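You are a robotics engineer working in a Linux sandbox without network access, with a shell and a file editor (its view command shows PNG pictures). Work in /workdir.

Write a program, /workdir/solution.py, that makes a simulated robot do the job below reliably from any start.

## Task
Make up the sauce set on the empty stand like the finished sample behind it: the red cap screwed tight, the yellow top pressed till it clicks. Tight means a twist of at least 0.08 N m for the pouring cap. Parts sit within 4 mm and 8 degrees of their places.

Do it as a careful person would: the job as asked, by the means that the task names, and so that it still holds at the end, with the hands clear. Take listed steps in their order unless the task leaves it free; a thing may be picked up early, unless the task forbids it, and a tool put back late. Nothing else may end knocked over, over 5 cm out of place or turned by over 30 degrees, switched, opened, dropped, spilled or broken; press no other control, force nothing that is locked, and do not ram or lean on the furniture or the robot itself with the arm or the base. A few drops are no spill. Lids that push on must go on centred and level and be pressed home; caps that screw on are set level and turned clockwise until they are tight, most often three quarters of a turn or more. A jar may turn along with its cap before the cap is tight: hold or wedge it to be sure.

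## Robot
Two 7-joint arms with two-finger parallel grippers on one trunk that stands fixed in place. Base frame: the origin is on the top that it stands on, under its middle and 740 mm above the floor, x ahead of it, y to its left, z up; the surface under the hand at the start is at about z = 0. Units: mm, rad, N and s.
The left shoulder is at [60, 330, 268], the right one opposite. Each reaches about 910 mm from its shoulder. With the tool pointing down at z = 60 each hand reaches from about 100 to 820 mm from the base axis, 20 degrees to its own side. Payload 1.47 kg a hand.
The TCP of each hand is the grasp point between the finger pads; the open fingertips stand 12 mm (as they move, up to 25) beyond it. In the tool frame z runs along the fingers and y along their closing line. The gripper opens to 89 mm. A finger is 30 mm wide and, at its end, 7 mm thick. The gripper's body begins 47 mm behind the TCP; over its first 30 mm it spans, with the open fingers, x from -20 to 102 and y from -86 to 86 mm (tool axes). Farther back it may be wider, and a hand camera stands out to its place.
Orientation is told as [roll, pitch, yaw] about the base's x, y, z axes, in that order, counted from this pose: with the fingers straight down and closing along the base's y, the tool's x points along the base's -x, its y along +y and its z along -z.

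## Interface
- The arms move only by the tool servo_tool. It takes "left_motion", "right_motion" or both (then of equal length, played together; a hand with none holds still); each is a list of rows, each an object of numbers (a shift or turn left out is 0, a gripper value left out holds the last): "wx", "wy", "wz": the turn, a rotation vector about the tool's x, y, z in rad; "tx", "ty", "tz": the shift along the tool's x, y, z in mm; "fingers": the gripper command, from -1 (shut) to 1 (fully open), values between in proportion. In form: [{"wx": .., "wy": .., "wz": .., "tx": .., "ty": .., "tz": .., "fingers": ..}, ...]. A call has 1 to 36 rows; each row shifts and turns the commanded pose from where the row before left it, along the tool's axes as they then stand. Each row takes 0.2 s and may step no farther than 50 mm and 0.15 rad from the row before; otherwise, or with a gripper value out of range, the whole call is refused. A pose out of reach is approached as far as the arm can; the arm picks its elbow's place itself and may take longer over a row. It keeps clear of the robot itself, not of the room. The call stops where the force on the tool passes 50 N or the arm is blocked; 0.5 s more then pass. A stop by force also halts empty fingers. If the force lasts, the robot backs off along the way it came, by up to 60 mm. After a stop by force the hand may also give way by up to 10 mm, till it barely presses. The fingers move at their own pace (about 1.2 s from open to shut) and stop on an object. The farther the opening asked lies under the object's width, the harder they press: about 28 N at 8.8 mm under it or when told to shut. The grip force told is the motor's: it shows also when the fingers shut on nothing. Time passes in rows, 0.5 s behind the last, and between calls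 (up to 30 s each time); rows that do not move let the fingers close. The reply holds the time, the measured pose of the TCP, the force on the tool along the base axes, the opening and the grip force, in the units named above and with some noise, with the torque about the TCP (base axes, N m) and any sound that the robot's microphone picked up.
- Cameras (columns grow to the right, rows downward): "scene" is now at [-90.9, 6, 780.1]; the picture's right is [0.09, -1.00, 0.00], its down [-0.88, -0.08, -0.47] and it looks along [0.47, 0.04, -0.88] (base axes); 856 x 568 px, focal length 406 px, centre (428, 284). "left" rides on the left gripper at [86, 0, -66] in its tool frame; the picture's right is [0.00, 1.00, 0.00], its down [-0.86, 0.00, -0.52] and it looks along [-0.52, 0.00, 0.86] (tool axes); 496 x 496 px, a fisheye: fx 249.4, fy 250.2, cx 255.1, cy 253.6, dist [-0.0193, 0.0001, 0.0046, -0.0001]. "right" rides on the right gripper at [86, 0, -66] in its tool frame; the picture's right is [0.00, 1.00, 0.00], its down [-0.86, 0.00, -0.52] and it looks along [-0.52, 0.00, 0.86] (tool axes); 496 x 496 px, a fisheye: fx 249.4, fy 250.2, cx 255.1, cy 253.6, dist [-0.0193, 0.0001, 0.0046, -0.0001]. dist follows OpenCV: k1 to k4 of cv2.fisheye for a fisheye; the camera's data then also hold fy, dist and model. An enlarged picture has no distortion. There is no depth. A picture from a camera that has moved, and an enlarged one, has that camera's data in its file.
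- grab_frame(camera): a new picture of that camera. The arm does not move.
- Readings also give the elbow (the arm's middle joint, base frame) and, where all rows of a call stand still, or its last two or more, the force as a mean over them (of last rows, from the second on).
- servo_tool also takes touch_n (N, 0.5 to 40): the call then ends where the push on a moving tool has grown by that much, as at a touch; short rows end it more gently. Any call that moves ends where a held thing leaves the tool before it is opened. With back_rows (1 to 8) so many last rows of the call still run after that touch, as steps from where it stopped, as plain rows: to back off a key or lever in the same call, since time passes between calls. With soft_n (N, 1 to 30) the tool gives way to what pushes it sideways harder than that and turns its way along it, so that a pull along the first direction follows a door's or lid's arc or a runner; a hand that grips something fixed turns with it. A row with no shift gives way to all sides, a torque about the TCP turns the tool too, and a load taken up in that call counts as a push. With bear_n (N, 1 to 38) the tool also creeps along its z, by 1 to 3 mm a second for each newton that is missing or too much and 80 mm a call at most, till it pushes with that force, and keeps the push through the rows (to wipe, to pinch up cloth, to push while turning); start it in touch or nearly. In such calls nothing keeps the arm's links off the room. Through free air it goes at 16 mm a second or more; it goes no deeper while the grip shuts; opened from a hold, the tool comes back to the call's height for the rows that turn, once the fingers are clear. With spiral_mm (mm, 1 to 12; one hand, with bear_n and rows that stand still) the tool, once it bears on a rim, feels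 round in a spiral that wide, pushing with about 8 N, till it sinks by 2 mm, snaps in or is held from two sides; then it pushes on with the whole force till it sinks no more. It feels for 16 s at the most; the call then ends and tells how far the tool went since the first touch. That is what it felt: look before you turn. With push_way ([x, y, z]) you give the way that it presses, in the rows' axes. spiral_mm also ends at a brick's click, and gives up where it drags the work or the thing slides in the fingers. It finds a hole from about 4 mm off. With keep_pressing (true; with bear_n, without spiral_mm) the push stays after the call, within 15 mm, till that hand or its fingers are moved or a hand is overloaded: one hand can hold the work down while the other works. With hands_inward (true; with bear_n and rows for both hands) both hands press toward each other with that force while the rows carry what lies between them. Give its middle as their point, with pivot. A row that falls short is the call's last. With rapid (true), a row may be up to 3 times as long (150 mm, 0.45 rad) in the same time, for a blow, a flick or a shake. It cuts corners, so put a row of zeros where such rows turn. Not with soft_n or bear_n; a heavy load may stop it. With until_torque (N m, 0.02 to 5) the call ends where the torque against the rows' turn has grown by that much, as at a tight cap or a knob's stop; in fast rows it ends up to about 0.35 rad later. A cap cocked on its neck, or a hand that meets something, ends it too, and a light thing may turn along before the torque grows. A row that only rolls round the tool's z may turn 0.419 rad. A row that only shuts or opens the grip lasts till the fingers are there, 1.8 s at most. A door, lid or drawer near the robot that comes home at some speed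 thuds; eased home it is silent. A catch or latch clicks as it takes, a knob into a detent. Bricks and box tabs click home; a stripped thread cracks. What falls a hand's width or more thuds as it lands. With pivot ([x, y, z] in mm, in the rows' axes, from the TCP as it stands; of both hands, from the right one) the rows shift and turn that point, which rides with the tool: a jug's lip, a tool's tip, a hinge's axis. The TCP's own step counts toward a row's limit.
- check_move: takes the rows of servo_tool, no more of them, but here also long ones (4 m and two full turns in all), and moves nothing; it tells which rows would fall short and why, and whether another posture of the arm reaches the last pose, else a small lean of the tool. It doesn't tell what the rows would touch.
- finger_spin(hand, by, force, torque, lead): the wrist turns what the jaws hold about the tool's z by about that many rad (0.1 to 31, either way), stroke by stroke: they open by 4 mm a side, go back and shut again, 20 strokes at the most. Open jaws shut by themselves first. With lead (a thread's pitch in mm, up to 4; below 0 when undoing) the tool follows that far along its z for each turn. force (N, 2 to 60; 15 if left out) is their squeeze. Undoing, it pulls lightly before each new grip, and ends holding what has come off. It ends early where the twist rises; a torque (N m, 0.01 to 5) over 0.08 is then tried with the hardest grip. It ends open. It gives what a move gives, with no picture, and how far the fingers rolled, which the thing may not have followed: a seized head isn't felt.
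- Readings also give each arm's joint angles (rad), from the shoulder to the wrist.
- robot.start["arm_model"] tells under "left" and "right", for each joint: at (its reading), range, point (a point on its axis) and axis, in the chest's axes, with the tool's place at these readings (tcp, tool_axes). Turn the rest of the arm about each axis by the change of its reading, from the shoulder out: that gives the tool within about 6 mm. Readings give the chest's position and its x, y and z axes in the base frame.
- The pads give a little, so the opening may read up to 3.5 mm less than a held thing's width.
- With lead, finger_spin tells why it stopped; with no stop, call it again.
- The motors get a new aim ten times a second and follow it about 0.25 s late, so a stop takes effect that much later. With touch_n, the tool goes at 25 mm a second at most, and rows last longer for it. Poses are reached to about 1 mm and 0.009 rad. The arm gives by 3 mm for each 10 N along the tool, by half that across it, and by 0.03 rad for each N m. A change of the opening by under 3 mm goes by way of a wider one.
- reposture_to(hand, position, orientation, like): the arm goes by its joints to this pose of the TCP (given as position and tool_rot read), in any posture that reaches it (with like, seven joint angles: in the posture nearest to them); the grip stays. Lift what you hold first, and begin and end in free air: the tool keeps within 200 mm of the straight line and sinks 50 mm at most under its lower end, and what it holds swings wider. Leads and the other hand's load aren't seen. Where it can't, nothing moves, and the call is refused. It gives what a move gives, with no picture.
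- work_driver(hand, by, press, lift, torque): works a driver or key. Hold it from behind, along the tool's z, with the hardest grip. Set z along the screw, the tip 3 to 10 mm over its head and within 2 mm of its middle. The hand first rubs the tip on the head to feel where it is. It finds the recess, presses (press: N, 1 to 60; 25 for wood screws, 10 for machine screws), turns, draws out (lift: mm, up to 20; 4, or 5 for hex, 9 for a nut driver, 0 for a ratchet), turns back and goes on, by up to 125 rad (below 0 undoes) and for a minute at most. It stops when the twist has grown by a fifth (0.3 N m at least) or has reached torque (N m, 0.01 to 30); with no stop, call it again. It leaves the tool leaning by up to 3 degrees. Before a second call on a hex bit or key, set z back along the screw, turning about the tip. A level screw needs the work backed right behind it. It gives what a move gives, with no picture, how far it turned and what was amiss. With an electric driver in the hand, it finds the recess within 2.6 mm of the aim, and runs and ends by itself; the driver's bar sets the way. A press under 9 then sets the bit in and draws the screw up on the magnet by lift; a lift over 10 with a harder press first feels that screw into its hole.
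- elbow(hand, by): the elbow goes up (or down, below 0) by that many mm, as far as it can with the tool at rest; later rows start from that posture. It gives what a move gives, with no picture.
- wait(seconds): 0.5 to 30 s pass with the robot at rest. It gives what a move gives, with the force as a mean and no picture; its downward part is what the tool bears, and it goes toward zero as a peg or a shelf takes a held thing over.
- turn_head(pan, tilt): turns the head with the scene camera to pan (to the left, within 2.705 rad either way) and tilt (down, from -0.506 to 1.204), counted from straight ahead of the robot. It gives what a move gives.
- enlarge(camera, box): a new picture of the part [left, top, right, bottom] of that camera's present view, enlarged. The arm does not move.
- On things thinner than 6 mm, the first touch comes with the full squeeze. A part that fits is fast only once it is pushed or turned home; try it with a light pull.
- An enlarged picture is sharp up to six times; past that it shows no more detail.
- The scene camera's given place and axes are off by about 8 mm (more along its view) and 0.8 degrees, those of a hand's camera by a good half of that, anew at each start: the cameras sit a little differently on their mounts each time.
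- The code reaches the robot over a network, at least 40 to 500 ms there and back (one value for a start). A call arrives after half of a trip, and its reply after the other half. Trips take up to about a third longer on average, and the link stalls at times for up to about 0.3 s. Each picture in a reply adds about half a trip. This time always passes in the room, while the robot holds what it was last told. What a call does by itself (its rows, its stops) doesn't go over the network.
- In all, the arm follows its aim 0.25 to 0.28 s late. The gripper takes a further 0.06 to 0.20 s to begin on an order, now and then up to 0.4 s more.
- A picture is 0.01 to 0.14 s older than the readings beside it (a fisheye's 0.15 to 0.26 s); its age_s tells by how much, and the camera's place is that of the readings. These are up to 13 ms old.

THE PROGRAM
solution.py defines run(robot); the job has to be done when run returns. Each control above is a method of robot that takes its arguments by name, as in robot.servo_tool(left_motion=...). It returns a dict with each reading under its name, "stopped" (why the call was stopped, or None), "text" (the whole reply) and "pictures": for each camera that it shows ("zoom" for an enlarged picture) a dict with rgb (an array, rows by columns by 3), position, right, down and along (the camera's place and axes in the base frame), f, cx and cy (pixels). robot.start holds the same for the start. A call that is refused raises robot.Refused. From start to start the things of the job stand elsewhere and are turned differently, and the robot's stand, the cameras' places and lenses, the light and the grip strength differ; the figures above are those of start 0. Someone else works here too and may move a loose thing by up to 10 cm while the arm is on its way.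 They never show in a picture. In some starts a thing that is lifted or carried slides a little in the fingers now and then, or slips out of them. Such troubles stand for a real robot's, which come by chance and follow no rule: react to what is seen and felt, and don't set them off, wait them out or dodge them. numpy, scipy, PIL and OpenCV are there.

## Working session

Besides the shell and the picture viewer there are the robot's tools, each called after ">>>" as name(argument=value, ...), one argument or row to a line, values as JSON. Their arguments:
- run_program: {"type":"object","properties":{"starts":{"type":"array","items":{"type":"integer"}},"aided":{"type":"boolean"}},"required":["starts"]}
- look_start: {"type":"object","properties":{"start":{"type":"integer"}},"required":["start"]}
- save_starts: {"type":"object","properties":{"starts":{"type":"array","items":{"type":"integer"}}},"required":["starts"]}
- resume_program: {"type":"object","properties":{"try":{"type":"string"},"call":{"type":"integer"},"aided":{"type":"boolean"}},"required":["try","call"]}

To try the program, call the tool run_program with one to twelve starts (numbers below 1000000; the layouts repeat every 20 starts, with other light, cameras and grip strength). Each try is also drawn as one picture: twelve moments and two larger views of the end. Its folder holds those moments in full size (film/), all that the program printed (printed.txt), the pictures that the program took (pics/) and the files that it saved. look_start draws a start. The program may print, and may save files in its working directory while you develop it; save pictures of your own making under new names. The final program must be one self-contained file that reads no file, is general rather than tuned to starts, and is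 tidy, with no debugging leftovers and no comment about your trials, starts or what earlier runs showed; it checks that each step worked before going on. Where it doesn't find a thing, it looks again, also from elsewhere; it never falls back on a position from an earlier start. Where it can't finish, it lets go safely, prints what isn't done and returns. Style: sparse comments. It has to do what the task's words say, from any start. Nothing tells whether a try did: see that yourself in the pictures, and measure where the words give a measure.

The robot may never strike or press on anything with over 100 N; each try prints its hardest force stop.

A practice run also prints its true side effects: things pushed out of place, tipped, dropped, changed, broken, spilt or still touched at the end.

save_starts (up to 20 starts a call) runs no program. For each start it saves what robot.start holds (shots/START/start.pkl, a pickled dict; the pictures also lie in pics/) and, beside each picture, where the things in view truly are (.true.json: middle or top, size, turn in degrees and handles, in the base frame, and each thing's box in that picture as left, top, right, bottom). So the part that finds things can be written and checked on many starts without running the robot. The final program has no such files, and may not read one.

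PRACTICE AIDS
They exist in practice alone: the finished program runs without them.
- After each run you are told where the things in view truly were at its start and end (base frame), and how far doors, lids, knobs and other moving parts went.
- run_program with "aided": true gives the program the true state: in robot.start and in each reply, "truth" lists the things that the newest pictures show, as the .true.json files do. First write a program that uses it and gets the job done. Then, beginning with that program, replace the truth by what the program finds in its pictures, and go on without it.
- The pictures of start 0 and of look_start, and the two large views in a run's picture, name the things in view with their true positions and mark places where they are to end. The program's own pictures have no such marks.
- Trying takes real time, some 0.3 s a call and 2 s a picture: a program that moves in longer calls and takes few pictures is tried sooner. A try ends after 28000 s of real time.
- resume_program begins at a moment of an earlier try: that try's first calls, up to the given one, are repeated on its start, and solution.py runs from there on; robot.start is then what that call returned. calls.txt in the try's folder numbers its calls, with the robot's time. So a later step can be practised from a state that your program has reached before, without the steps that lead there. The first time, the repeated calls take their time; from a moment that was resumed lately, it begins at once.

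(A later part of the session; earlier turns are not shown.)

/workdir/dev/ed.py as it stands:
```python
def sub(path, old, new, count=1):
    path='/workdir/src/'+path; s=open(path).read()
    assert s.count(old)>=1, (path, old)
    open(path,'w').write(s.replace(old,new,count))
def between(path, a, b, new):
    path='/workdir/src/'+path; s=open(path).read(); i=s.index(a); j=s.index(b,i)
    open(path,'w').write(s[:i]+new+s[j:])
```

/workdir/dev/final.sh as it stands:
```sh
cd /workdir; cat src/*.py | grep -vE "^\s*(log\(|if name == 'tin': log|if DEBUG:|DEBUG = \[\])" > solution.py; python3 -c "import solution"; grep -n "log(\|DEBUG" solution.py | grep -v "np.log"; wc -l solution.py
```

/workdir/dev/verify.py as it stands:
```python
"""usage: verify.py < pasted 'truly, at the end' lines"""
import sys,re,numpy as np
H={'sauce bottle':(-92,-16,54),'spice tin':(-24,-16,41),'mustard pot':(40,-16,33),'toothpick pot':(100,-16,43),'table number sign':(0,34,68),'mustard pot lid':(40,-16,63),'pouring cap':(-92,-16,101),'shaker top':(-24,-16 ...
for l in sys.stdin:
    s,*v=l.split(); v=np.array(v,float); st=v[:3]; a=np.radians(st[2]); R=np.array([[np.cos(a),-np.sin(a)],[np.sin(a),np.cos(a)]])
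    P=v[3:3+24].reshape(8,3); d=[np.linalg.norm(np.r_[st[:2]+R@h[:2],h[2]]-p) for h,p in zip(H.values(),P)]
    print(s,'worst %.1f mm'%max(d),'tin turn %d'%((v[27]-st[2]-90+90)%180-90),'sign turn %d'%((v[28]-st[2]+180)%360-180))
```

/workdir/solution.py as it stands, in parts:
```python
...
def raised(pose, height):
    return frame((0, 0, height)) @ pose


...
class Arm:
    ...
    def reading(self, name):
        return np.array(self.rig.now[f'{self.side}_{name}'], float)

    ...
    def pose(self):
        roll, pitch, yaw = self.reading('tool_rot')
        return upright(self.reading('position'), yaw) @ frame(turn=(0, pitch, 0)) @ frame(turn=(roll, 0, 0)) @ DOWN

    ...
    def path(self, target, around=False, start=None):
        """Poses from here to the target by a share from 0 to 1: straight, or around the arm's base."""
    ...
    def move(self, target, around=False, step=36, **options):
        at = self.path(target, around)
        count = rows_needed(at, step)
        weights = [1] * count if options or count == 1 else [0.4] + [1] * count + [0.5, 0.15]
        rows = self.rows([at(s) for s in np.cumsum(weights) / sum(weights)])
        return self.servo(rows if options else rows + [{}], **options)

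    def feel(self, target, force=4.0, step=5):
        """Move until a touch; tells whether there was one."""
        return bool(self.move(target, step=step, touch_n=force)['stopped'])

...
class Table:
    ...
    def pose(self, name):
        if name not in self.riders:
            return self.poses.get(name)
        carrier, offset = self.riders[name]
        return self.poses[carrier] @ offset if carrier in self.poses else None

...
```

>>> resume_program(
  try="034_start125",
  call=351,
  aided=true,
)

```text
start 125: the program ran to its end; ended at 609 s after 10 calls; force stops 0; side effects: none; picture: runs/043_start125/film.png
truly, at the start (base frame, mm): sauce stand middle [300.0, -70.0, 15.0], turned 171.0 degrees; sauce bottle middle [72.0, -208.0, 44.0], turned 79.0 degrees; spice tin middle [206.0, 297.0, 31.0], turned -126.0 degrees; mustard pot middle [343.0, -283.0, 23.0], turned 106.0 degrees; toothpick pot middle [394.0, 61.0, 33.0], turned -68.0 degrees; table number sign middle [290.0, 209.0, 66.0], turned -77.0 degrees; mustard pot lid middle [296.0, 86.0, 14.0], turned 59.0 degrees; pouring cap middle [90.0, 25.0, 17.0], turned -52.0 degrees; shaker top middle [321.0, -202.0, 7.0], turned -157.0 degrees; sample pouring cap middle [514.0, 62.0, 101.0], turned -90.0 degrees; sample sauce bottle middle [514.0, 62.0, 54.0], turned -90.0 degrees; sample shaker top middle [514.0, -6.0, 69.0], turned 0.0 degrees; sign holder middle [290.0, 209.0, 12.0], turned -77.0 degrees; sample mustard pot lid middle [514.0, -70.0, 63.0], turned -90.0 degrees; sample spice tin middle [514.0, -6.0, 41.0], turned 0.0 degrees; sample toothpick pot middle [514.0, -130.0, 43.0], turned -90.0 degrees
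truly, at the end (base frame, mm): sauce stand middle [300.0, -70.0, 15.0], turned 171.0 degrees; sauce bottle middle [392.0, -69.0, 54.0], turned -21.0 degrees; spice tin middle [326.0, -57.0, 41.0], turned -100.0 degrees; mustard pot middle [263.0, -48.0, 33.0], turned -22.0 degrees; toothpick pot middle [204.0, -39.0, 43.0], turned -108.0 degrees; table number sign middle [290.0, 209.0, 66.0], turned -77.0 degrees; mustard pot lid middle [262.0, -48.0, 63.0], turned 139.0 degrees; shaker top middle [326.0, -57.0, 70.0], turned -74.0 degrees; sample mustard pot lid middle [514.0, -70.0, 63.0], turned -90.0 degrees; sample shaker top middle [514.0, -6.0, 69.0], turned 0.0 degrees; sample mustard pot middle [514.0, -70.0, 33.0], turned -90.0 degrees; sample spice tin middle [514.0, -6.0, 41.0], turned 0.0 degrees; sample toothpick pot middle [514.0, -130.0, 43.0], turned -90.0 degrees; sample pouring cap middle [514.0, 62.0, 101.0], turned -90.0 degrees; sample sauce stand middle [530.0, -30.0, 15.0], turned -90.0 degrees; sample sauce bottle middle [514.0, 62.0, 54.0], turned -90.0 degrees
while settling
slow straight touches 2 snap [324.9 -56.6 108.2]
HEIGHT [325.6, -56.5, 101.7] [-0.4, -1.2, 2.6]  
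[([326.0, -57.0, 41.0], [10.0, 71.0], 0), ([326.0, -57.0, 70.0], [63.0, 77.0], 0)]
```

```bash
cd /workdir && export OMP_NUM_THREADS=1 OPENBLAS_NUM_THREADS=1 && python3 - <<'E'
import sys; sys.path.insert(0,'dev')
from ed import *
between('e_job.py', "        for depth in (9, 14):", "        arm.move(raised(press, 50), step=15)", """        arm.feel(raised(press, -14), 20, step=0.6)
        log('press', arm.pose[:3, 3] - press[:3, 3], arm.reading('contact_force'), self.rig.sounds)
""")
E
sh dev/final.sh; sed -n '/def click/,/# -- the whole/p' solution.py; md5sum solution.py; cp solution.py dev/final_v3.py
```

```text
1767 solution.py
    def click(self):
        table, (arm, press) = self.table, self.best_press('top', 'tin')
        top = table.pose('top')
        self.go_over(arm, press, 40)
        if apart(top, table.require('top')) > 10:
            raise Trouble('the stand has moved')
        arm.move(raised(press, 50))
        view = arm.look(middle('top', top), 70)
        self.measure_stand(view)
        press = frame((self.measure([view], 'top', (2, 2, 2, 0, 0, 0)) - top)[:3, 3] * [1, 1, 0]) @ press
        arm.fingers(0)
        arm.settle(raised(press, 6))
        arm.feel(raised(press, -14), 20, step=0.6)
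        arm.move(raised(press, 50), step=15)
        if 'snap' not in self.rig.sounds:
            raise Trouble('the yellow top has not clicked')

    # -- the whole
5873750e300c1b8ea88a00f318ccc85c  solution.py
```

>>> run_program(
  starts=[136,137,138,139,140,141,142,143,144,145,146,147],
)

```text
start 136: the program ran to its end; ended at 722 s after 468 calls; force stops 0; side effects: none; picture: runs/044_start136/film.png
truly, at the start (base frame, mm): sauce stand middle [286.0, 48.0, 15.0], turned -100.0 degrees; sauce bottle middle [482.0, -89.0, 44.0], turned 11.0 degrees; spice tin middle [424.0, 108.0, 31.0], turned 154.0 degrees; mustard pot middle [400.0, 29.0, 23.0], turned -8.0 degrees; toothpick pot middle [91.0, -14.0, 33.0], turned -32.0 degrees; table number sign middle [299.0, 384.0, 66.0], turned -92.0 degrees; mustard pot lid middle [424.0, 425.0, 14.0], turned -14.0 degrees; pouring cap middle [288.0, 269.0, 17.0], turned 98.0 degrees; shaker top middle [318.0, -143.0, 7.0], turned -128.0 degrees; sample pouring cap middle [564.0, 162.0, 101.0], turned -90.0 degrees; sample mustard pot lid middle [564.0, 30.0, 63.0], turned -90.0 degrees; sign holder middle [299.0, 384.0, 12.0], turned -92.0 degrees; sample toothpick pot middle [564.0, -30.0, 43.0], turned -90.0 degrees; sample shaker top middle [564.0, 94.0, 69.0], turned 0.0 degrees; sample mustard pot middle [564.0, 30.0, 33.0], turned -90.0 degrees; sample sauce bottle middle [564.0, 162.0, 54.0], turned -90.0 degrees
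truly, at the end (base frame, mm): sauce stand middle [286.0, 48.0, 15.0], turned -100.0 degrees; sauce bottle middle [287.0, 141.0, 54.0], turned -106.0 degrees; spice tin middle [274.0, 73.0, 41.0], turned -11.0 degrees; mustard pot middle [263.0, 12.0, 33.0], turned -100.0 degrees; toothpick pot middle [252.0, -49.0, 43.0], turned 32.0 degrees; table number sign middle [320.0, 41.0, 68.0], turned -100.0 degrees; mustard pot lid middle [264.0, 13.0, 63.0], turned -175.0 degrees; pouring cap middle [287.0, 141.0, 101.0], turned 132.0 degrees; shaker top middle [274.0, 73.0, 69.0], turned -138.0 degrees; sign holder middle [299.0, 384.0, 12.0], turned -92.0 degrees; divider middle [90.0, -890.0, 36.0], turned -90.0 degrees; divider holder middle [90.0, -890.0, 11.0], turned -90.0 degrees
Trouble: the mustard pot is not where it was.
Trouble: the yellow top does not sit right.
The sauce set is made up.

start 137: the program ran to its end; ended at 823 s after 569 calls; force stops 0; side effects: none; picture: runs/044_start137/film.png
truly, at the start (base frame, mm): sauce stand middle [292.0, 40.0, 15.0], turned -87.0 degrees; sauce bottle middle [133.0, -128.0, 44.0], turned -73.0 degrees; spice tin middle [148.0, 214.0, 31.0], turned -176.0 degrees; mustard pot middle [483.0, 43.0, 23.0], turned -77.0 degrees; toothpick pot middle [402.0, -93.0, 33.0], turned -92.0 degrees; table number sign middle [334.0, 415.0, 66.0], turned -79.0 degrees; mustard pot lid middle [421.0, 137.0, 14.0], turned -61.0 degrees; pouring cap middle [269.0, 287.0, 17.0], turned 11.0 degrees; shaker top middle [207.0, -178.0, 7.0], turned 169.0 degrees; sample pouring cap middle [564.0, 162.0, 101.0], turned -90.0 degrees; sample shaker top middle [564.0, 94.0, 69.0], turned 0.0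 degrees; sample sauce bottle middle [564.0, 162.0, 54.0], turned -90.0 degrees; sample spice tin middle [564.0, 94.0, 41.0], turned 0.0 degrees; sample mustard pot lid middle [564.0, 30.0, 63.0], turned -90.0 degrees; sample table number sign middle [614.0, 70.0, 68.0], turned -90.0 degrees; sample mustard pot middle [564.0, 30.0, 33.0], turned -90.0 degrees
truly, at the end (base frame, mm): sauce stand middle [292.0, 40.0, 15.0], turned -87.0 degrees; sauce bottle middle [271.0, 131.0, 54.0], turned 19.0 degrees; spice tin middle [276.0, 63.0, 41.0], turned -177.0 degrees; mustard pot middle [278.0, 0.0, 33.0], turned -164.0 degrees; toothpick pot middle [280.0, -60.0, 43.0], turned 0.0 degrees; table number sign middle [326.0, 40.0, 68.0], turned -90.0 degrees; mustard pot lid middle [278.0, 0.0, 63.0], turned 2.0 degrees; pouring cap middle [271.0, 131.0, 101.0], turned -47.0 degrees; shaker top middle [276.0, 63.0, 69.0], turned 134.0 degrees; sign holder middle [334.0, 415.0, 12.0], turned -79.0 degrees; divider middle [90.0, -890.0, 36.0], turned -90.0 degrees; divider holder middle [90.0, -890.0, 11.0], turned -90.0 degrees
Trouble: the spice tin is not where it was.
Trouble: the yellow top does not go in.
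The sauce set is made up.

start 138: the program ran to its end; ended at 678 s after 435 calls; force stops 0; side effects: none; picture: runs/044_start138/film.png
truly, at the start (base frame, mm): sauce stand middle [267.0, -12.0, 15.0], turned -91.0 degrees; sauce bottle middle [125.0, -157.0, 44.0], turned -87.0 degrees; spice tin middle [105.0, 80.0, 31.0], turned 50.0 degrees; mustard pot middle [300.0, -198.0, 23.0], turned 54.0 degrees; toothpick pot middle [88.0, -39.0, 33.0], turned 23.0 degrees; table number sign middle [287.0, 346.0, 66.0], turned -76.0 degrees; mustard pot lid middle [324.0, 184.0, 14.0], turned -161.0 degrees; pouring cap middle [130.0, 173.0, 17.0], turned -63.0 degrees; shaker top middle [406.0, -199.0, 7.0], turned -102.0 degrees; sample toothpick pot middle [514.0, -80.0, 43.0], turned -90.0 degrees; sample mustard pot lid middle [514.0, -20.0, 63.0], turned -90.0 degrees; sample card middle [530.0, -230.0, 35.0], turned -90.0 degrees; sample mustard pot middle [514.0, -20.0, 33.0], turned -90.0 degrees; sample shaker top middle [514.0, 44.0, 69.0], turned 0.0 degrees; sample table number sign middle [564.0, 20.0, 68.0], turned -90.0 degrees; sample spice tin middle [514.0, 44.0, 41.0], turned 0.0 degrees
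truly, at the end (base frame, mm): sauce stand middle [267.0, -12.0, 15.0], turned -90.0 degrees; sauce bottle middle [251.0, 81.0, 54.0], turned -74.0 degrees; spice tin middle [252.0, 11.0, 41.0], turned 0.0 degrees; mustard pot middle [250.0, -52.0, 33.0], turned -126.0 degrees; toothpick pot middle [250.0, -111.0, 43.0], turned 143.0 degrees; table number sign middle [302.0, -13.0, 68.0], turned -91.0 degrees; mustard pot lid middle [250.0, -53.0, 63.0], turned 33.0 degrees; pouring cap middle [251.0, 81.0, 101.0], turned -109.0 degrees; shaker top middle [252.0, 11.0, 69.0], turned -143.0 degrees; sign holder middle [287.0, 346.0, 12.0], turned -76.0 degrees
Trouble: the red cap is not where it was.
The sauce set is made up.

start 139: the program ran to its end; ended at 880 s after 443 calls; force stops 0; side effects: none; picture: runs/044_start139/film.png
truly, at the start (base frame, mm): sauce stand middle [279.0, -71.0, 15.0], turned -89.0 degrees; sauce bottle middle [430.0, -154.0, 44.0], turned 149.0 degrees; spice tin middle [174.0, -42.0, 31.0], turned -160.0 degrees; mustard pot middle [323.0, -265.0, 23.0], turned 165.0 degrees; toothpick pot middle [421.0, 56.0, 33.0], turned 47.0 degrees; table number sign middle [307.0, 257.0, 66.0], turned -93.0 degrees; mustard pot lid middle [197.0, 163.0, 14.0], turned -17.0 degrees; pouring cap middle [265.0, 170.0, 17.0], turned 119.0 degrees; shaker top middle [186.0, -224.0, 7.0], turned -108.0 degrees; sample pouring cap middle [564.0, 62.0, 101.0], turned -90.0 degrees; sample shaker top middle [564.0, -6.0, 69.0], turned 0.0 degrees; sample sauce bottle middle [564.0, 62.0, 54.0], turned -90.0 degrees; sign holder middle [307.0, 257.0, 12.0], turned -93.0 degrees; sample spice tin middle [564.0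, -6.0, 41.0], turned 0.0 degrees; sample mustard pot lid middle [564.0, -70.0, 63.0], turned -90.0 degrees; sample table number sign middle [614.0, -30.0, 68.0], turned -90.0 degrees
truly, at the end (base frame, mm): sauce stand middle [279.0, -71.0, 15.0], turned -90.0 degrees; sauce bottle middle [263.0, 22.0, 54.0], turned -93.0 degrees; spice tin middle [264.0, -46.0, 41.0], turned 179.0 degrees; mustard pot middle [264.0, -111.0, 33.0], turned 166.0 degrees; toothpick pot middle [265.0, -171.0, 43.0], turned 47.0 degrees; table number sign middle [314.0, -72.0, 68.0], turned -89.0 degrees; mustard pot lid middle [265.0, -112.0, 63.0], turned -18.0 degrees; pouring cap middle [263.0, 22.0, 101.0], turned -61.0 degrees; shaker top middle [264.0, -46.0, 69.0], turned -17.0 degrees
Trouble: the mustard lid is not where it was.
The sauce set is made up.

start 140: the program ran to its end; ended at 780 s after 483 calls; force stops 0; side effects: none; picture: runs/044_start140/film.png
truly, at the start (base frame, mm): sauce stand middle [340.0, 87.0, 15.0], turned -84.0 degrees; sauce bottle middle [260.0, -216.0, 44.0], turned 34.0 degrees; spice tin middle [353.0, 323.0, 31.0], turned 80.0 degrees; mustard pot middle [434.0, -171.0, 23.0], turned -32.0 degrees; toothpick pot middle [469.0, 266.0, 33.0], turned -18.0 degrees; table number sign middle [261.0, 344.0, 66.0], turned -68.0 degrees; mustard pot lid middle [476.0, 98.0, 14.0], turned -76.0 degrees; pouring cap middle [213.0, 164.0, 17.0], turned -40.0 degrees; shaker top middle [178.0, -215.0, 7.0], turned 169.0 degrees; sample pouring cap middle [564.0, 162.0, 101.0], turned -90.0 degrees; sign holder middle [261.0, 344.0, 12.0], turned -68.0 degrees; sample sauce bottle middle [564.0, 162.0,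 54.0], turned -90.0 degrees; sample mustard pot lid middle [564.0, 30.0, 63.0], turned -90.0 degrees; sample toothpick pot middle [564.0, -30.0, 43.0], turned -90.0 degrees; sample shaker top middle [564.0, 94.0, 69.0], turned 0.0 degrees; sample table number sign middle [614.0, 70.0, 68.0], turned -90.0 degrees
truly, at the end (base frame, mm): sauce stand middle [340.0, 87.0, 15.0], turned -84.0 degrees; sauce bottle middle [315.0, 176.0, 54.0], turned 130.0 degrees; spice tin middle [322.0, 108.0, 41.0], turned 6.0 degrees; mustard pot middle [330.0, 46.0, 33.0], turned 108.0 degrees; toothpick pot middle [336.0, -13.0, 43.0], turned -12.0 degrees; table number sign middle [375.0, 91.0, 68.0], turned -84.0 degrees; mustard pot lid middle [329.0, 47.0, 63.0], turned -7.0 degrees; pouring cap middle [315.0, 176.0, 101.0], turned 49.0 degrees; shaker top middle [322.0, 108.0, 69.0], turned 62.0 degrees; sign holder middle [261.0, 344.0, 12.0], turned -68.0 degrees; divider middle [90.0, -890.0, 36.0], turned -90.0 degrees; divider holder middle [90.0, -890.0, 11.0], turned -90.0 degrees
Trouble: stopped in row 7 (right hand): the held thing left the tool; the commanded pose is now the measured one.
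Trouble: the mustard lid is not where it was.
The sauce set is made up.

start 141: the program ran to its end; ended at 789 s after 439 calls; force stops 0; side effects: none; picture: runs/044_start141/film.png
truly, at the start (base frame, mm): sauce stand middle [289.0, 34.0, 15.0], turned -104.0 degrees; sauce bottle middle [408.0, -193.0, 44.0], turned -84.0 degrees; spice tin middle [430.0, 351.0, 31.0], turned 158.0 degrees; mustard pot middle [196.0, -164.0, 23.0], turned 95.0 degrees; toothpick pot middle [457.0, 149.0, 33.0], turned -32.0 degrees; table number sign middle [271.0, 356.0, 66.0], turned -87.0 degrees; mustard pot lid middle [430.0, 27.0, 14.0], turned -66.0 degrees; pouring cap middle [279.0, 250.0, 17.0], turned -61.0 degrees; shaker top middle [292.0, -254.0, 7.0], turned 59.0 degrees; sample pouring cap middle [564.0, 112.0, 101.0], turned -90.0 degrees; sign holder middle [271.0, 356.0, 12.0], turned -87.0 degrees; sample mustard pot lid middle [564.0, -20.0, 63.0], turned -90.0 degrees; sample toothpick pot middle [564.0, -80.0, 43.0], turned -90.0 degrees; sample sauce bottle middle [564.0, 112.0, 54.0], turned -90.0 degrees; sample shaker top middle [564.0, 44.0, 69.0], turned 0.0 degrees; sample mustard pot middle [564.0, -20.0, 33.0], turned -90.0 degrees
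truly, at the end (base frame, mm): sauce stand middle [289.0, 33.0, 15.0], turned -104.0 degrees; sauce bottle middle [294.0, 126.0, 54.0], turned -8.0 degrees; spice tin middle [279.0, 60.0, 41.0], turned 166.0 degrees; mustard pot middle [263.0, -2.0, 33.0], turned 127.0 degrees; toothpick pot middle [250.0, -60.0, 43.0], turned -165.0 degrees; table number sign middle [321.0, 25.0, 68.0], turned -104.0 degrees; mustard pot lid middle [264.0, -1.0, 63.0], turned 115.0 degrees; pouring cap middle [294.0, 126.0, 101.0], turned 135.0 degrees; shaker top middle [279.0, 60.0, 69.0], turned 121.0 degrees; sign holder middle [271.0, 356.0, 12.0], turned -87.0 degrees
The sauce set is made up.

start 142: the program ran to its end; ended at 679 s after 437 calls; force stops 0; side effects: none; picture: runs/044_start142/film.png
truly, at the start (base frame, mm): sauce stand middle [295.0, -21.0, 15.0], turned -93.0 degrees; sauce bottle middle [202.0, -413.0, 44.0], turned 149.0 degrees; spice tin middle [422.0, 94.0, 31.0], turned -5.0 degrees; mustard pot middle [151.0, -128.0, 23.0], turned 119.0 degrees; toothpick pot middle [400.0, 14.0, 33.0], turned -11.0 degrees; table number sign middle [293.0, 282.0, 66.0], turned -93.0 degrees; mustard pot lid middle [329.0, -246.0, 14.0], turned -160.0 degrees; pouring cap middle [192.0, 196.0, 17.0], turned -161.0 degrees; shaker top middle [201.0, -257.0, 7.0], turned -92.0 degrees; sample pouring cap middle [564.0, 62.0, 101.0], turned -90.0 degrees; sample shaker top middle [564.0, -6.0, 69.0], turned 0.0 degrees; sample sauce bottle middle [564.0, 62.0, 54.0], turned -90.0 degrees; sample spice tin middle [564.0, -6.0, 41.0], turned 0.0 degrees; sample mustard pot lid middle [564.0, -70.0, 63.0], turned -90.0 degrees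; sample table number sign middle [614.0, -30.0, 68.0], turned -90.0 degrees; sample mustard pot middle [564.0, -70.0, 33.0], turned -90.0 degrees
truly, at the end (base frame, mm): sauce stand middle [296.0, -21.0, 15.0], turned -93.0 degrees; sauce bottle middle [284.0, 71.0, 54.0], turned -95.0 degrees; spice tin middle [282.0, 4.0, 41.0], turned -3.0 degrees; mustard pot middle [276.0, -59.0, 33.0], turned -140.0 degrees; toothpick pot middle [273.0, -120.0, 43.0], turned 76.0 degrees; table number sign middle [329.0, -22.0, 68.0], turned -93.0 degrees; mustard pot lid middle [276.0, -59.0, 63.0], turned 2.0 degrees; pouring cap middle [284.0, 71.0, 101.0], turned 136.0 degrees; shaker top middle [282.0, 4.0, 69.0], turned -36.0 degrees; sign holder middle [293.0, 282.0, 12.0], turned -93.0 degrees
The sauce set is made up.

start 143: the program ran to its end; ended at 685 s after 490 calls; force stops 0; side effects: none; picture: runs/044_start143/film.png
truly, at the start (base frame, mm): sauce stand middle [301.0, -46.0, 15.0], turned -90.0 degrees; sauce bottle middle [168.0, -244.0, 44.0], turned 84.0 degrees; spice tin middle [132.0, 66.0, 31.0], turned 23.0 degrees; mustard pot middle [456.0, -111.0, 23.0], turned -95.0 degrees; toothpick pot middle [385.0, 19.0, 33.0], turned -168.0 degrees; table number sign middle [271.0, 279.0, 66.0], turned -93.0 degrees; mustard pot lid middle [441.0, 190.0, 14.0], turned -161.0 degrees; pouring cap middle [312.0, 127.0, 17.0], turned -136.0 degrees; shaker top middle [420.0, -229.0, 7.0], turned -53.0 degrees; sample pouring cap middle [564.0, 62.0, 101.0], turned -90.0 degrees; sample sauce bottle middle [564.0, 62.0, 54.0], turned -90.0 degrees; sign holder middle [271.0, 279.0, 12.0], turned -93.0 degrees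; sample shaker top middle [564.0, -6.0, 69.0], turned 0.0 degrees; sample mustard pot lid middle [564.0, -70.0, 63.0], turned -90.0 degrees; sample spice tin middle [564.0, -6.0, 41.0], turned 0.0 degrees; sample toothpick pot middle [564.0, -130.0, 43.0], turned -90.0 degrees
truly, at the end (base frame, mm): sauce stand middle [302.0, -45.0, 15.0], turned -90.0 degrees; sauce bottle middle [285.0, 47.0, 54.0], turned 107.0 degrees; spice tin middle [287.0, -22.0, 41.0], turned 1.0 degrees; mustard pot middle [287.0, -86.0, 33.0], turned -154.0 degrees; toothpick pot middle [285.0, -145.0, 43.0], turned -78.0 degrees; table number sign middle [335.0, -45.0, 68.0], turned -89.0 degrees; mustard pot lid middle [288.0, -86.0, 63.0], turned 125.0 degrees; pouring cap middle [285.0, 47.0, 101.0], turned 60.0 degrees; shaker top middle [287.0, -22.0, 69.0], turned -67.0 degrees; sign holder middle [271.0, 279.0, 12.0], turned -93.0 degrees
Trouble: the sauce bottle or a thing beside it has moved.
The sauce set is made up.

start 144: the program ran to its end; ended at 813 s after 478 calls; force stops 0; side effects: none; picture: runs/044_start144/film.png
truly, at the start (base frame, mm): sauce stand middle [279.0, -58.0, 15.0], turned -87.0 degrees; sauce bottle middle [399.0, -140.0, 44.0], turned -52.0 degrees; spice tin middle [396.0, -20.0, 31.0], turned 126.0 degrees; mustard pot middle [217.0, -257.0, 23.0], turned 91.0 degrees; toothpick pot middle [396.0, 130.0, 33.0], turned 129.0 degrees; table number sign middle [228.0, 290.0, 66.0], turned -118.0 degrees; mustard pot lid middle [132.0, 30.0, 14.0], turned 101.0 degrees; pouring cap middle [376.0, 74.0, 17.0], turned -84.0 degrees; shaker top middle [311.0, -311.0, 7.0], turned 68.0 degrees; sample pouring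 cap middle [564.0, 62.0, 101.0], turned -90.0 degrees; sample sauce bottle middle [564.0, 62.0, 54.0], turned -90.0 degrees; sample shaker top middle [564.0, -6.0, 69.0], turned 0.0 degrees; sample spice tin middle [564.0, -6.0, 41.0], turned 0.0 degrees; sample table number sign middle [614.0, -30.0, 68.0], turned -90.0 degrees; sample mustard pot lid middle [564.0, -70.0, 63.0], turned -90.0 degrees; sample sauce stand middle [580.0, -30.0, 15.0], turned -90.0 degrees
truly, at the end (base frame, mm): sauce stand middle [279.0, -58.0, 15.0], turned -87.0 degrees; sauce bottle middle [258.0, 33.0, 54.0], turned 39.0 degrees; spice tin middle [263.0, -34.0, 41.0], turned -178.0 degrees; mustard pot middle [265.0, -100.0, 33.0], turned -11.0 degrees; toothpick pot middle [267.0, -158.0, 43.0], turned 148.0 degrees; table number sign middle [313.0, -56.0, 68.0], turned -87.0 degrees; mustard pot lid middle [265.0, -101.0, 63.0], turned 164.0 degrees; pouring cap middle [258.0, 33.0, 101.0], turned -160.0 degrees; shaker top middle [263.0, -34.0, 69.0], turned -155.0 degrees; sign holder middle [229.0, 290.0, 12.0], turned -118.0 degrees
Trouble: stopped in row 8 (right hand): the held thing left the tool; the commanded pose is now the measured one.
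The sauce set is made up.

start 145: the program ran to its end; ended at 835 s after 442 calls; force stops 0; side effects: none; picture: runs/044_start145/film.png
truly, at the start (base frame, mm): sauce stand middle [300.0, -70.0, 15.0], turned 171.0 degrees; sauce bottle middle [72.0, -208.0, 44.0], turned 79.0 degrees; spice tin middle [206.0, 297.0, 31.0], turned -126.0 degrees; mustard pot middle [343.0, -283.0, 23.0], turned 106.0 degrees; toothpick pot middle [394.0, 61.0, 33.0], turned -68.0 degrees; table number sign middle [290.0, 209.0, 66.0], turned -77.0 degrees; mustard pot lid middle [296.0, 86.0, 14.0], turned 59.0 degrees; pouring cap middle [90.0, 25.0, 17.0], turned -52.0 degrees; shaker top middle [321.0, -202.0, 7.0], turned -157.0 degrees; sample toothpick pot middle [514.0, -130.0, 43.0], turned -90.0 degrees; sample mustard pot lid middle [514.0, -70.0, 63.0], turned -90.0 degrees; sample mustard pot middle [514.0, -70.0, 33.0], turned -90.0 degrees; sample shaker top middle [514.0, -6.0, 69.0], turned 0.0 degrees; sample card middle [530.0, -280.0, 35.0], turned -90.0 degrees; sample table number sign middle [564.0, -30.0, 68.0], turned -90.0 degrees; sample pouring cap middle [514.0, 62.0, 101.0], turned -90.0 degrees
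truly, at the end (base frame, mm): sauce stand middle [300.0, -70.0, 15.0], turned 171.0 degrees; sauce bottle middle [393.0, -70.0, 54.0], turned -21.0 degrees; spice tin middle [327.0, -58.0, 41.0], turned -100.0 degrees; mustard pot middle [263.0, -47.0, 33.0], turned 22.0 degrees; toothpick pot middle [204.0, -39.0, 43.0], turned -108.0 degrees; table number sign middle [294.0, -104.0, 68.0], turned 171.0 degrees; mustard pot lid middle [264.0, -48.0, 63.0], turned 140.0 degrees; pouring cap middle [393.0, -70.0, 101.0], turned -92.0 degrees; shaker top middle [327.0, -58.0, 69.0], turned -77.0 degrees
The sauce set is made up.

start 146: the program ran to its end; ended at 713 s after 413 calls; force stops 0; side effects: none; picture: runs/044_start146/film.png
truly, at the start (base frame, mm): sauce stand middle [283.0, -21.0, 15.0], turned -93.0 degrees; sauce bottle middle [442.0, -112.0, 44.0], turned 137.0 degrees; spice tin middle [187.0, 342.0, 31.0], turned -136.0 degrees; mustard pot middle [113.0, -212.0, 23.0], turned 65.0 degrees; toothpick pot middle [434.0, 27.0, 33.0], turned 49.0 degrees; table number sign middle [394.0, 194.0, 66.0], turned -114.0 degrees; mustard pot lid middle [136.0, -131.0, 14.0], turned 98.0 degrees; pouring cap middle [307.0, 209.0, 17.0], turned -84.0 degrees; shaker top middle [399.0, -404.0, 7.0], turned -158.0 degrees; sample pouring cap middle [564.0, 62.0, 101.0], turned -90.0 degrees; sign holder middle [394.0, 194.0, 12.0], turned -114.0 degrees; sample sauce bottle middle [564.0, 62.0, 54.0], turned -90.0 degrees; sample shaker top middle [564.0, -6.0, 69.0], turned 0.0 degrees; sample spice tin middle [564.0, -6.0, 41.0], turned 0.0 degrees; sample table number sign middle [614.0, -30.0, 68.0], turned -90.0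 degrees; sample mustard pot lid middle [564.0, -70.0, 63.0], turned -90.0 degrees
truly, at the end (base frame, mm): sauce stand middle [282.0, -21.0, 15.0], turned -92.0 degrees; sauce bottle middle [269.0, 72.0, 54.0], turned 73.0 degrees; spice tin middle [267.0, 3.0, 41.0], turned 178.0 degrees; mustard pot middle [265.0, -60.0, 33.0], turned -72.0 degrees; toothpick pot middle [262.0, -120.0, 43.0], turned -13.0 degrees; table number sign middle [316.0, -22.0, 68.0], turned -92.0 degrees; mustard pot lid middle [265.0, -61.0, 63.0], turned 125.0 degrees; pouring cap middle [269.0, 72.0, 101.0], turned -117.0 degrees; shaker top middle [267.0, 3.0, 69.0], turned -84.0 degrees
The sauce set is made up.

start 147: the program ran to its end; ended at 666 s after 443 calls; force stops 0; side effects: none; picture: runs/044_start147/film.png
truly, at the start (base frame, mm): sauce stand middle [311.0, -2.0, 15.0], turned -90.0 degrees; sauce bottle middle [74.0, -111.0, 44.0], turned 108.0 degrees; spice tin middle [344.0, 287.0, 31.0], turned 108.0 degrees; mustard pot middle [420.0, -73.0, 23.0], turned 55.0 degrees; toothpick pot middle [473.0, 187.0, 33.0], turned -64.0 degrees; table number sign middle [247.0, 233.0, 66.0], turned -86.0 degrees; mustard pot lid middle [366.0, 184.0, 14.0], turned 26.0 degrees; pouring cap middle [203.0, 107.0, 17.0], turned -70.0 degrees; shaker top middle [274.0, -271.0, 7.0], turned 80.0 degrees; sample pouring cap middle [564.0, 62.0, 101.0], turned -90.0 degrees; sample shaker top middle [564.0, -6.0, 69.0], turned 0.0 degrees; sample mustard pot lid middle [564.0, -70.0, 63.0], turned -90.0 degrees; sign holder middle [247.0, 233.0, 12.0], turned -86.0 degrees; sample spice tin middle [564.0, -6.0, 41.0], turned 0.0 degrees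; sample sauce bottle middle [564.0, 62.0, 54.0], turned -90.0 degrees; sample toothpick pot middle [564.0, -130.0, 43.0], turned -90.0 degrees
truly, at the end (base frame, mm): sauce stand middle [311.0, -3.0, 15.0], turned -90.0 degrees; sauce bottle middle [295.0, 88.0, 54.0], turned -133.0 degrees; spice tin middle [297.0, 21.0, 41.0], turned 2.0 degrees; mustard pot middle [295.0, -42.0, 33.0], turned 144.0 degrees; toothpick pot middle [295.0, -103.0, 43.0], turned 161.0 degrees; table number sign middle [345.0, -3.0, 68.0], turned -90.0 degrees; mustard pot lid middle [296.0, -42.0, 63.0], turned -140.0 degrees; pouring cap middle [295.0, 88.0, 101.0], turned 18.0 degrees; shaker top middle [297.0, 21.0, 69.0], turned 125.0 degrees
The sauce set is made up.
```

```bash
cd /workdir && md5sum solution.py dev/final_v3.py runs/044_start136/solution.py && python3 dev/verify.py <<'E'
136 286 48 -100 287 141 54 274 73 41 263 12 33 252 -49 43 320 41 68 264 13 63 287 141 101 274 73 69 -11 -100
137 292 40 -87 271 131 54 276 63 41 278 0 33 280 -60 43 326 40 68 278 0 63 271 131 101 276 63 69 -177 -90
138 267 -12 -90 251 81 54 252 11 41 250 -52 33 250 -111 43 302 -13 68 250 -53 63 251 81 101 252 11 69 0 -91
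139 279 -71 -90 263 22 54 264 -46 41 264 -111 33 265 -171 43 314 -72 68 265 -112 63 263 22 101 264 -46 69 179 -89
140 340 87 -84 315 176 54 322 108 41 330 46 33 336 -13 43 375 91 68 329 47 63 315 176 101 322 108 69 6 -84
141 289 33 -104 294 126 54 279 60 41 263 -2 33 250 -60 43 321 25 68 264 -1 63 294 126 101 279 60 69 166 -104
142 296 -21 -93 284 71 54 282 4 41 276 -59 33 273 -120 43 329 -22 68 276 -59 63 284 71 101 282 4 69 -3 -93
143 302 -45 -90 285 47 54 287 -22 41 287 -86 33 285 -145 43 335 -45 68 288 -86 63 285 47 101 287 -22 69 1 -89
144 279 -58 -87 258 33 54 263 -34 41 265 -100 33 267 -158 43 313 -56 68 265 -101 63 258 33 101 263 -34 69 -178 -87
145 300 -70 171 393 -70 54 327 -58 41 263 -47 33 204 -39 43 294 -104 68 264 -48 63 393 -70 101 327 -58 69 -100 171
146 282 -21 -92 269 72 54 267 3 41 265 -60 33 262 -120 43 316 -22 68 265 -61 63 269 72 101 267 3 69 178 -92
147 311 -3 -90 295 88 54 297 21 41 295 -42 33 295 -103 43 345 -3 68 296 -42 63 295 88 101 297 21 69 2 -90
E
for s in 136 137; do echo "== $s"; awk '$2>470' runs/044_start$s/calls.txt | awk '{t=substr($4,1,1); if ($4=="enlarge") t="ZOOM"; if ($4=="reposture_to") t="JUMP"; printf "%s:%d%s ", $1,$2,t} END {print ""}'; ls runs/044_start$s/pics | grep png | tail -62 | sed 's/.png//' | tr '\n' ' '; echo; done
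```

```text
5873750e300c1b8ea88a00f318ccc85c  solution.py
5873750e300c1b8ea88a00f318ccc85c  dev/final_v3.py
5873750e300c1b8ea88a00f318ccc85c  runs/044_start136/solution.py
136 worst 1.8 mm tin turn -1 sign turn 0
137 worst 1.8 mm tin turn 0 sign turn -3
138 worst 1.4 mm tin turn 0 sign turn -1
139 worst 2.2 mm tin turn -1 sign turn 1
140 worst 1.8 mm tin turn 0 sign turn 0
141 worst 1.7 mm tin turn 0 sign turn 0
142 worst 2.2 mm tin turn 0 sign turn 0
143 worst 2.2 mm tin turn 1 sign turn 1
144 worst 2.2 mm tin turn -1 sign turn 0
145 worst 1.5 mm tin turn -1 sign turn 0
146 worst 0.7 mm tin turn 0 sign turn 0
147 worst 2.0 mm tin turn 2 sign turn 0
== 136
303:472s 304:474s 305:476s 306:477s 307:478s 308:479s 309:480s 310:486s 311:487s 312:489s 313:490s 314:492s 315:497s 316:498s 317:500s 318:501s 319:502s 320:503s 321:504s 322:505s 323:507s 324:508ZOOM 325:508c 326:510s 327:512JUMP 328:514s 329:515s 330:515c 331:517s 332:518c 333:520s 334:523JUMP 335:525s 336:529JUMP 337:531s 338:531g 339:531c 340:533s 341:533g 342:533ZOOM 343:538s 344:538ZOOM 345:539s 346:541s 347:541ZOOM 348:543s 349:543ZOOM 350:545s 351:546s 352:549s 353:549g 354:549ZOOM 355:551s 356:552ZOOM 357:553s 358:556s 359:558s 360:559s 361:560ZOOM 362:560c 363:561s 364:561c 365:563s 366:563g 367:567JUMP 368:568s 369:571JUMP 370:571g 371:573s 372:573ZOOM 373:576JUMP 374:576g 375:578s 376:578ZOOM 377:581JUMP 378:581g 379:583s 380:583ZOOM 381:594JUMP 382:594g 383:597s 384:597ZOOM 385:597c 386:599s 387:602JUMP 388:602g 389:605s 390:605ZOOM 391:605c 392:607s 393:610JUMP 394:610g 395:613s 396:613ZOOM 397:621c 398:623s 399:627JUMP 400:629s 401:629g 402:633s 403:633ZOOM 404:635s 405:637s 406:638s 407:639s 408:640s 409:646s 410:649s 411:649c 412:651s 413:653JUMP 414:654s 415:654g 416:655c 417:657s 418:657g 419:657ZOOM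 420:658s 421:658ZOOM 422:660s 423:663s 424:663ZOOM 425:665s 426:665ZOOM 427:667s 428:668s 429:672s 430:673g 431:673ZOOM 432:676s 433:676ZOOM 434:676ZOOM 435:678s 436:679s 437:680s 438:681s 439:682s 440:683s 441:685s 442:687s 443:687ZOOM 444:688ZOOM 445:690s 446:691s 447:692s 448:697s 449:698s 450:700s 451:700ZOOM 452:700ZOOM 453:701c 454:703s 455:705JUMP 456:707s 457:707g 458:708s 459:708ZOOM 460:711JUMP 461:711g 462:713s 463:713ZOOM 464:716JUMP 465:716g 466:718s 467:718ZOOM 468:722JUMP 
256_zoom 258_zoom 268_zoom 276_left 279_left 280_zoom 282_zoom 284_zoom 287_zoom 292_left 293_zoom 295_zoom 300_zoom 308_right 311_zoom 318_zoom 365_zoom 380_right 383_right 384_zoom 386_zoom 389_zoom 391_zoom 395_right 396_zoom 398_zoom 404_zoom 409_right 413_left 415_zoom 417_left 419_zoom 421_left 424_zoom 426_left 428_zoom 432_left 434_zoom 438_left 440_zoom 446_left 448_zoom 461_left 464_left 465_zoom 467_zoom 470_zoom 472_zoom 476_left 477_zoom 479_zoom 480_zoom 489_zoom 490_zoom 498_zoom 499_zoom 504_left 506_zoom 508_left 510_zoom 512_left 514_zoom 
== 137
306:470s 307:472s 308:473s 309:475s 310:477s 311:477ZOOM 312:477c 313:479s 314:482JUMP 315:484s 316:485s 317:485c 318:487s 319:487c 320:489s 321:491JUMP 322:492s 323:498JUMP 324:499s 325:499g 326:499c 327:501s 328:501g 329:502ZOOM 330:506s 331:506ZOOM 332:508s 333:508ZOOM 334:510s 335:510ZOOM 336:512s 337:513s 338:517s 339:517g 340:517ZOOM 341:519s 342:519ZOOM 343:520s 344:521s 345:522s 346:523s 347:524s 348:526s 349:528s 350:528ZOOM 351:529s 352:530s 353:531s 354:533s 355:535s 356:535ZOOM 357:536s 358:538s 359:540s 360:540ZOOM 361:542s 362:543s 363:544s 364:545s 365:546s 366:548s 367:549s 368:549ZOOM 369:551s 370:553s 371:554s 372:555ZOOM 373:556s 374:557s 375:559s 376:560s 377:560ZOOM 378:562s 379:563s 380:564s 381:566s 382:566ZOOM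 383:568s 384:569s 385:571s 386:571ZOOM 387:573s 388:574s 389:576s 390:576ZOOM 391:578s 392:579s 393:580s 394:581s 395:582s 396:583s 397:584s 398:586s 399:586ZOOM 400:588s 401:590s 402:592s 403:592ZOOM 404:593s 405:595s 406:597s 407:598s 408:601s 409:605s 410:606s 411:608s 412:608c 413:610s 414:610c 415:612s 416:612g 417:615JUMP 418:617s 419:620JUMP 420:620g 421:621s 422:621ZOOM 423:624JUMP 424:624g 425:626s 426:626ZOOM 427:629JUMP 428:629g 429:630s 430:630ZOOM 431:642JUMP 432:642g 433:644s 434:645ZOOM 435:645c 436:647s 437:649JUMP 438:649g 439:652s 440:652ZOOM 441:652c 442:654s 443:657JUMP 444:657g 445:660s 446:660ZOOM 447:670c 448:672s 449:673JUMP 450:675s 451:675g 452:675c 453:677s 454:677g 455:677ZOOM 456:682s 457:682ZOOM 458:683s 459:684s 460:685s 461:687s 462:687ZOOM 463:689s 464:689ZOOM 465:691s 466:692s 467:695s 468:695g 469:695ZOOM 470:698s 471:698ZOOM 472:700s 473:703s 474:704s 475:705s 476:706ZOOM 477:706c 478:707s 479:707c 480:709s 481:712JUMP 482:714s 483:717JUMP 484:719s 485:719g 486:722s 487:722ZOOM 488:723s 489:725s 490:732s 491:734s 492:734c 493:736s 494:738JUMP 495:740s 496:740g 497:740c 498:742s 499:742g 500:742ZOOM 501:743s 502:743ZOOM 503:747s 504:747ZOOM 505:748s 506:748ZOOM 507:751s 508:752s 509:756s 510:756g 511:756ZOOM 512:759s 513:759ZOOM 514:759ZOOM 515:762s 516:763s 517:764s 518:765s 519:766s 520:766ZOOM 521:766ZOOM 522:768s 523:769s 524:770s 525:771s 526:772s 527:773s 528:774s 529:775s 530:775ZOOM 531:776ZOOM 532:778s 533:779s 534:780s 535:781s 536:782s 537:782ZOOM 538:782ZOOM 539:785s 540:786s 541:787s 542:788s 543:789s 544:790s 545:790ZOOM 546:790ZOOM 547:792s 548:793s 549:798s 550:799s 551:801s 552:801ZOOM 553:802ZOOM 554:802c 555:804s 556:806JUMP 557:808s 558:808g 559:809s 560:809ZOOM 561:812JUMP 562:812g 563:814s 564:814ZOOM 565:817JUMP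 566:817g 567:819s 568:819ZOOM 569:823JUMP 
390_zoom 396_zoom 400_zoom 408_zoom 413_zoom 418_zoom 423_zoom 427_zoom 431_zoom 441_zoom 445_zoom 458_right 463_right 465_zoom 467_right 469_zoom 471_right 473_zoom 475_right 477_zoom 482_right 484_zoom 488_right 490_zoom 495_right 498_right 499_zoom 501_zoom 507_zoom 509_zoom 513_right 514_zoom 516_zoom 521_zoom 530_left 533_zoom 542_left 545_left 546_zoom 548_zoom 550_zoom 552_zoom 556_left 557_zoom 559_zoom 560_zoom 567_zoom 568_zoom 577_zoom 578_zoom 584_zoom 585_zoom 592_zoom 593_zoom 599_zoom 600_zoom 606_left 608_zoom 610_left 612_zoom 614_left 616_zoom 
```

```bash
cd /workdir && md5sum solution.py dev/final_v3.py && wc -l solution.py && cat dev/verify.py | head -60 && ls runs | tail -15
```

```text
5873750e300c1b8ea88a00f318ccc85c  solution.py
5873750e300c1b8ea88a00f318ccc85c  dev/final_v3.py
1767 solution.py
"""usage: verify.py < pasted 'truly, at the end' lines"""
import sys,re,numpy as np
H={'sauce bottle':(-92,-16,54),'spice tin':(-24,-16,41),'mustard pot':(40,-16,33),'toothpick pot':(100,-16,43),'table number sign':(0,34,68),'mustard pot lid':(40,-16,63),'pouring cap':(-92,-16,101),'shaker top':(-24,-16,69)}
for l in sys.stdin:
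    s,*v=l.split(); v=np.array(v,float); st=v[:3]; a=np.radians(st[2]); R=np.array([[np.cos(a),-np.sin(a)],[np.sin(a),np.cos(a)]])
    P=v[3:3+24].reshape(8,3); d=[np.linalg.norm(np.r_[st[:2]+R@h[:2],h[2]]-p) for h,p in zip(H.values(),P)]
    print(s,'worst %.1f mm'%max(d),'tin turn %d'%((v[27]-st[2]-90+90)%180-90),'sign turn %d'%((v[28]-st[2]+180)%360-180))
041_start125
042_start125
043_start125
044_start136
044_start137
044_start138
044_start139
044_start140
044_start141
044_start142
044_start143
044_start144
044_start145
044_start146
044_start147
```

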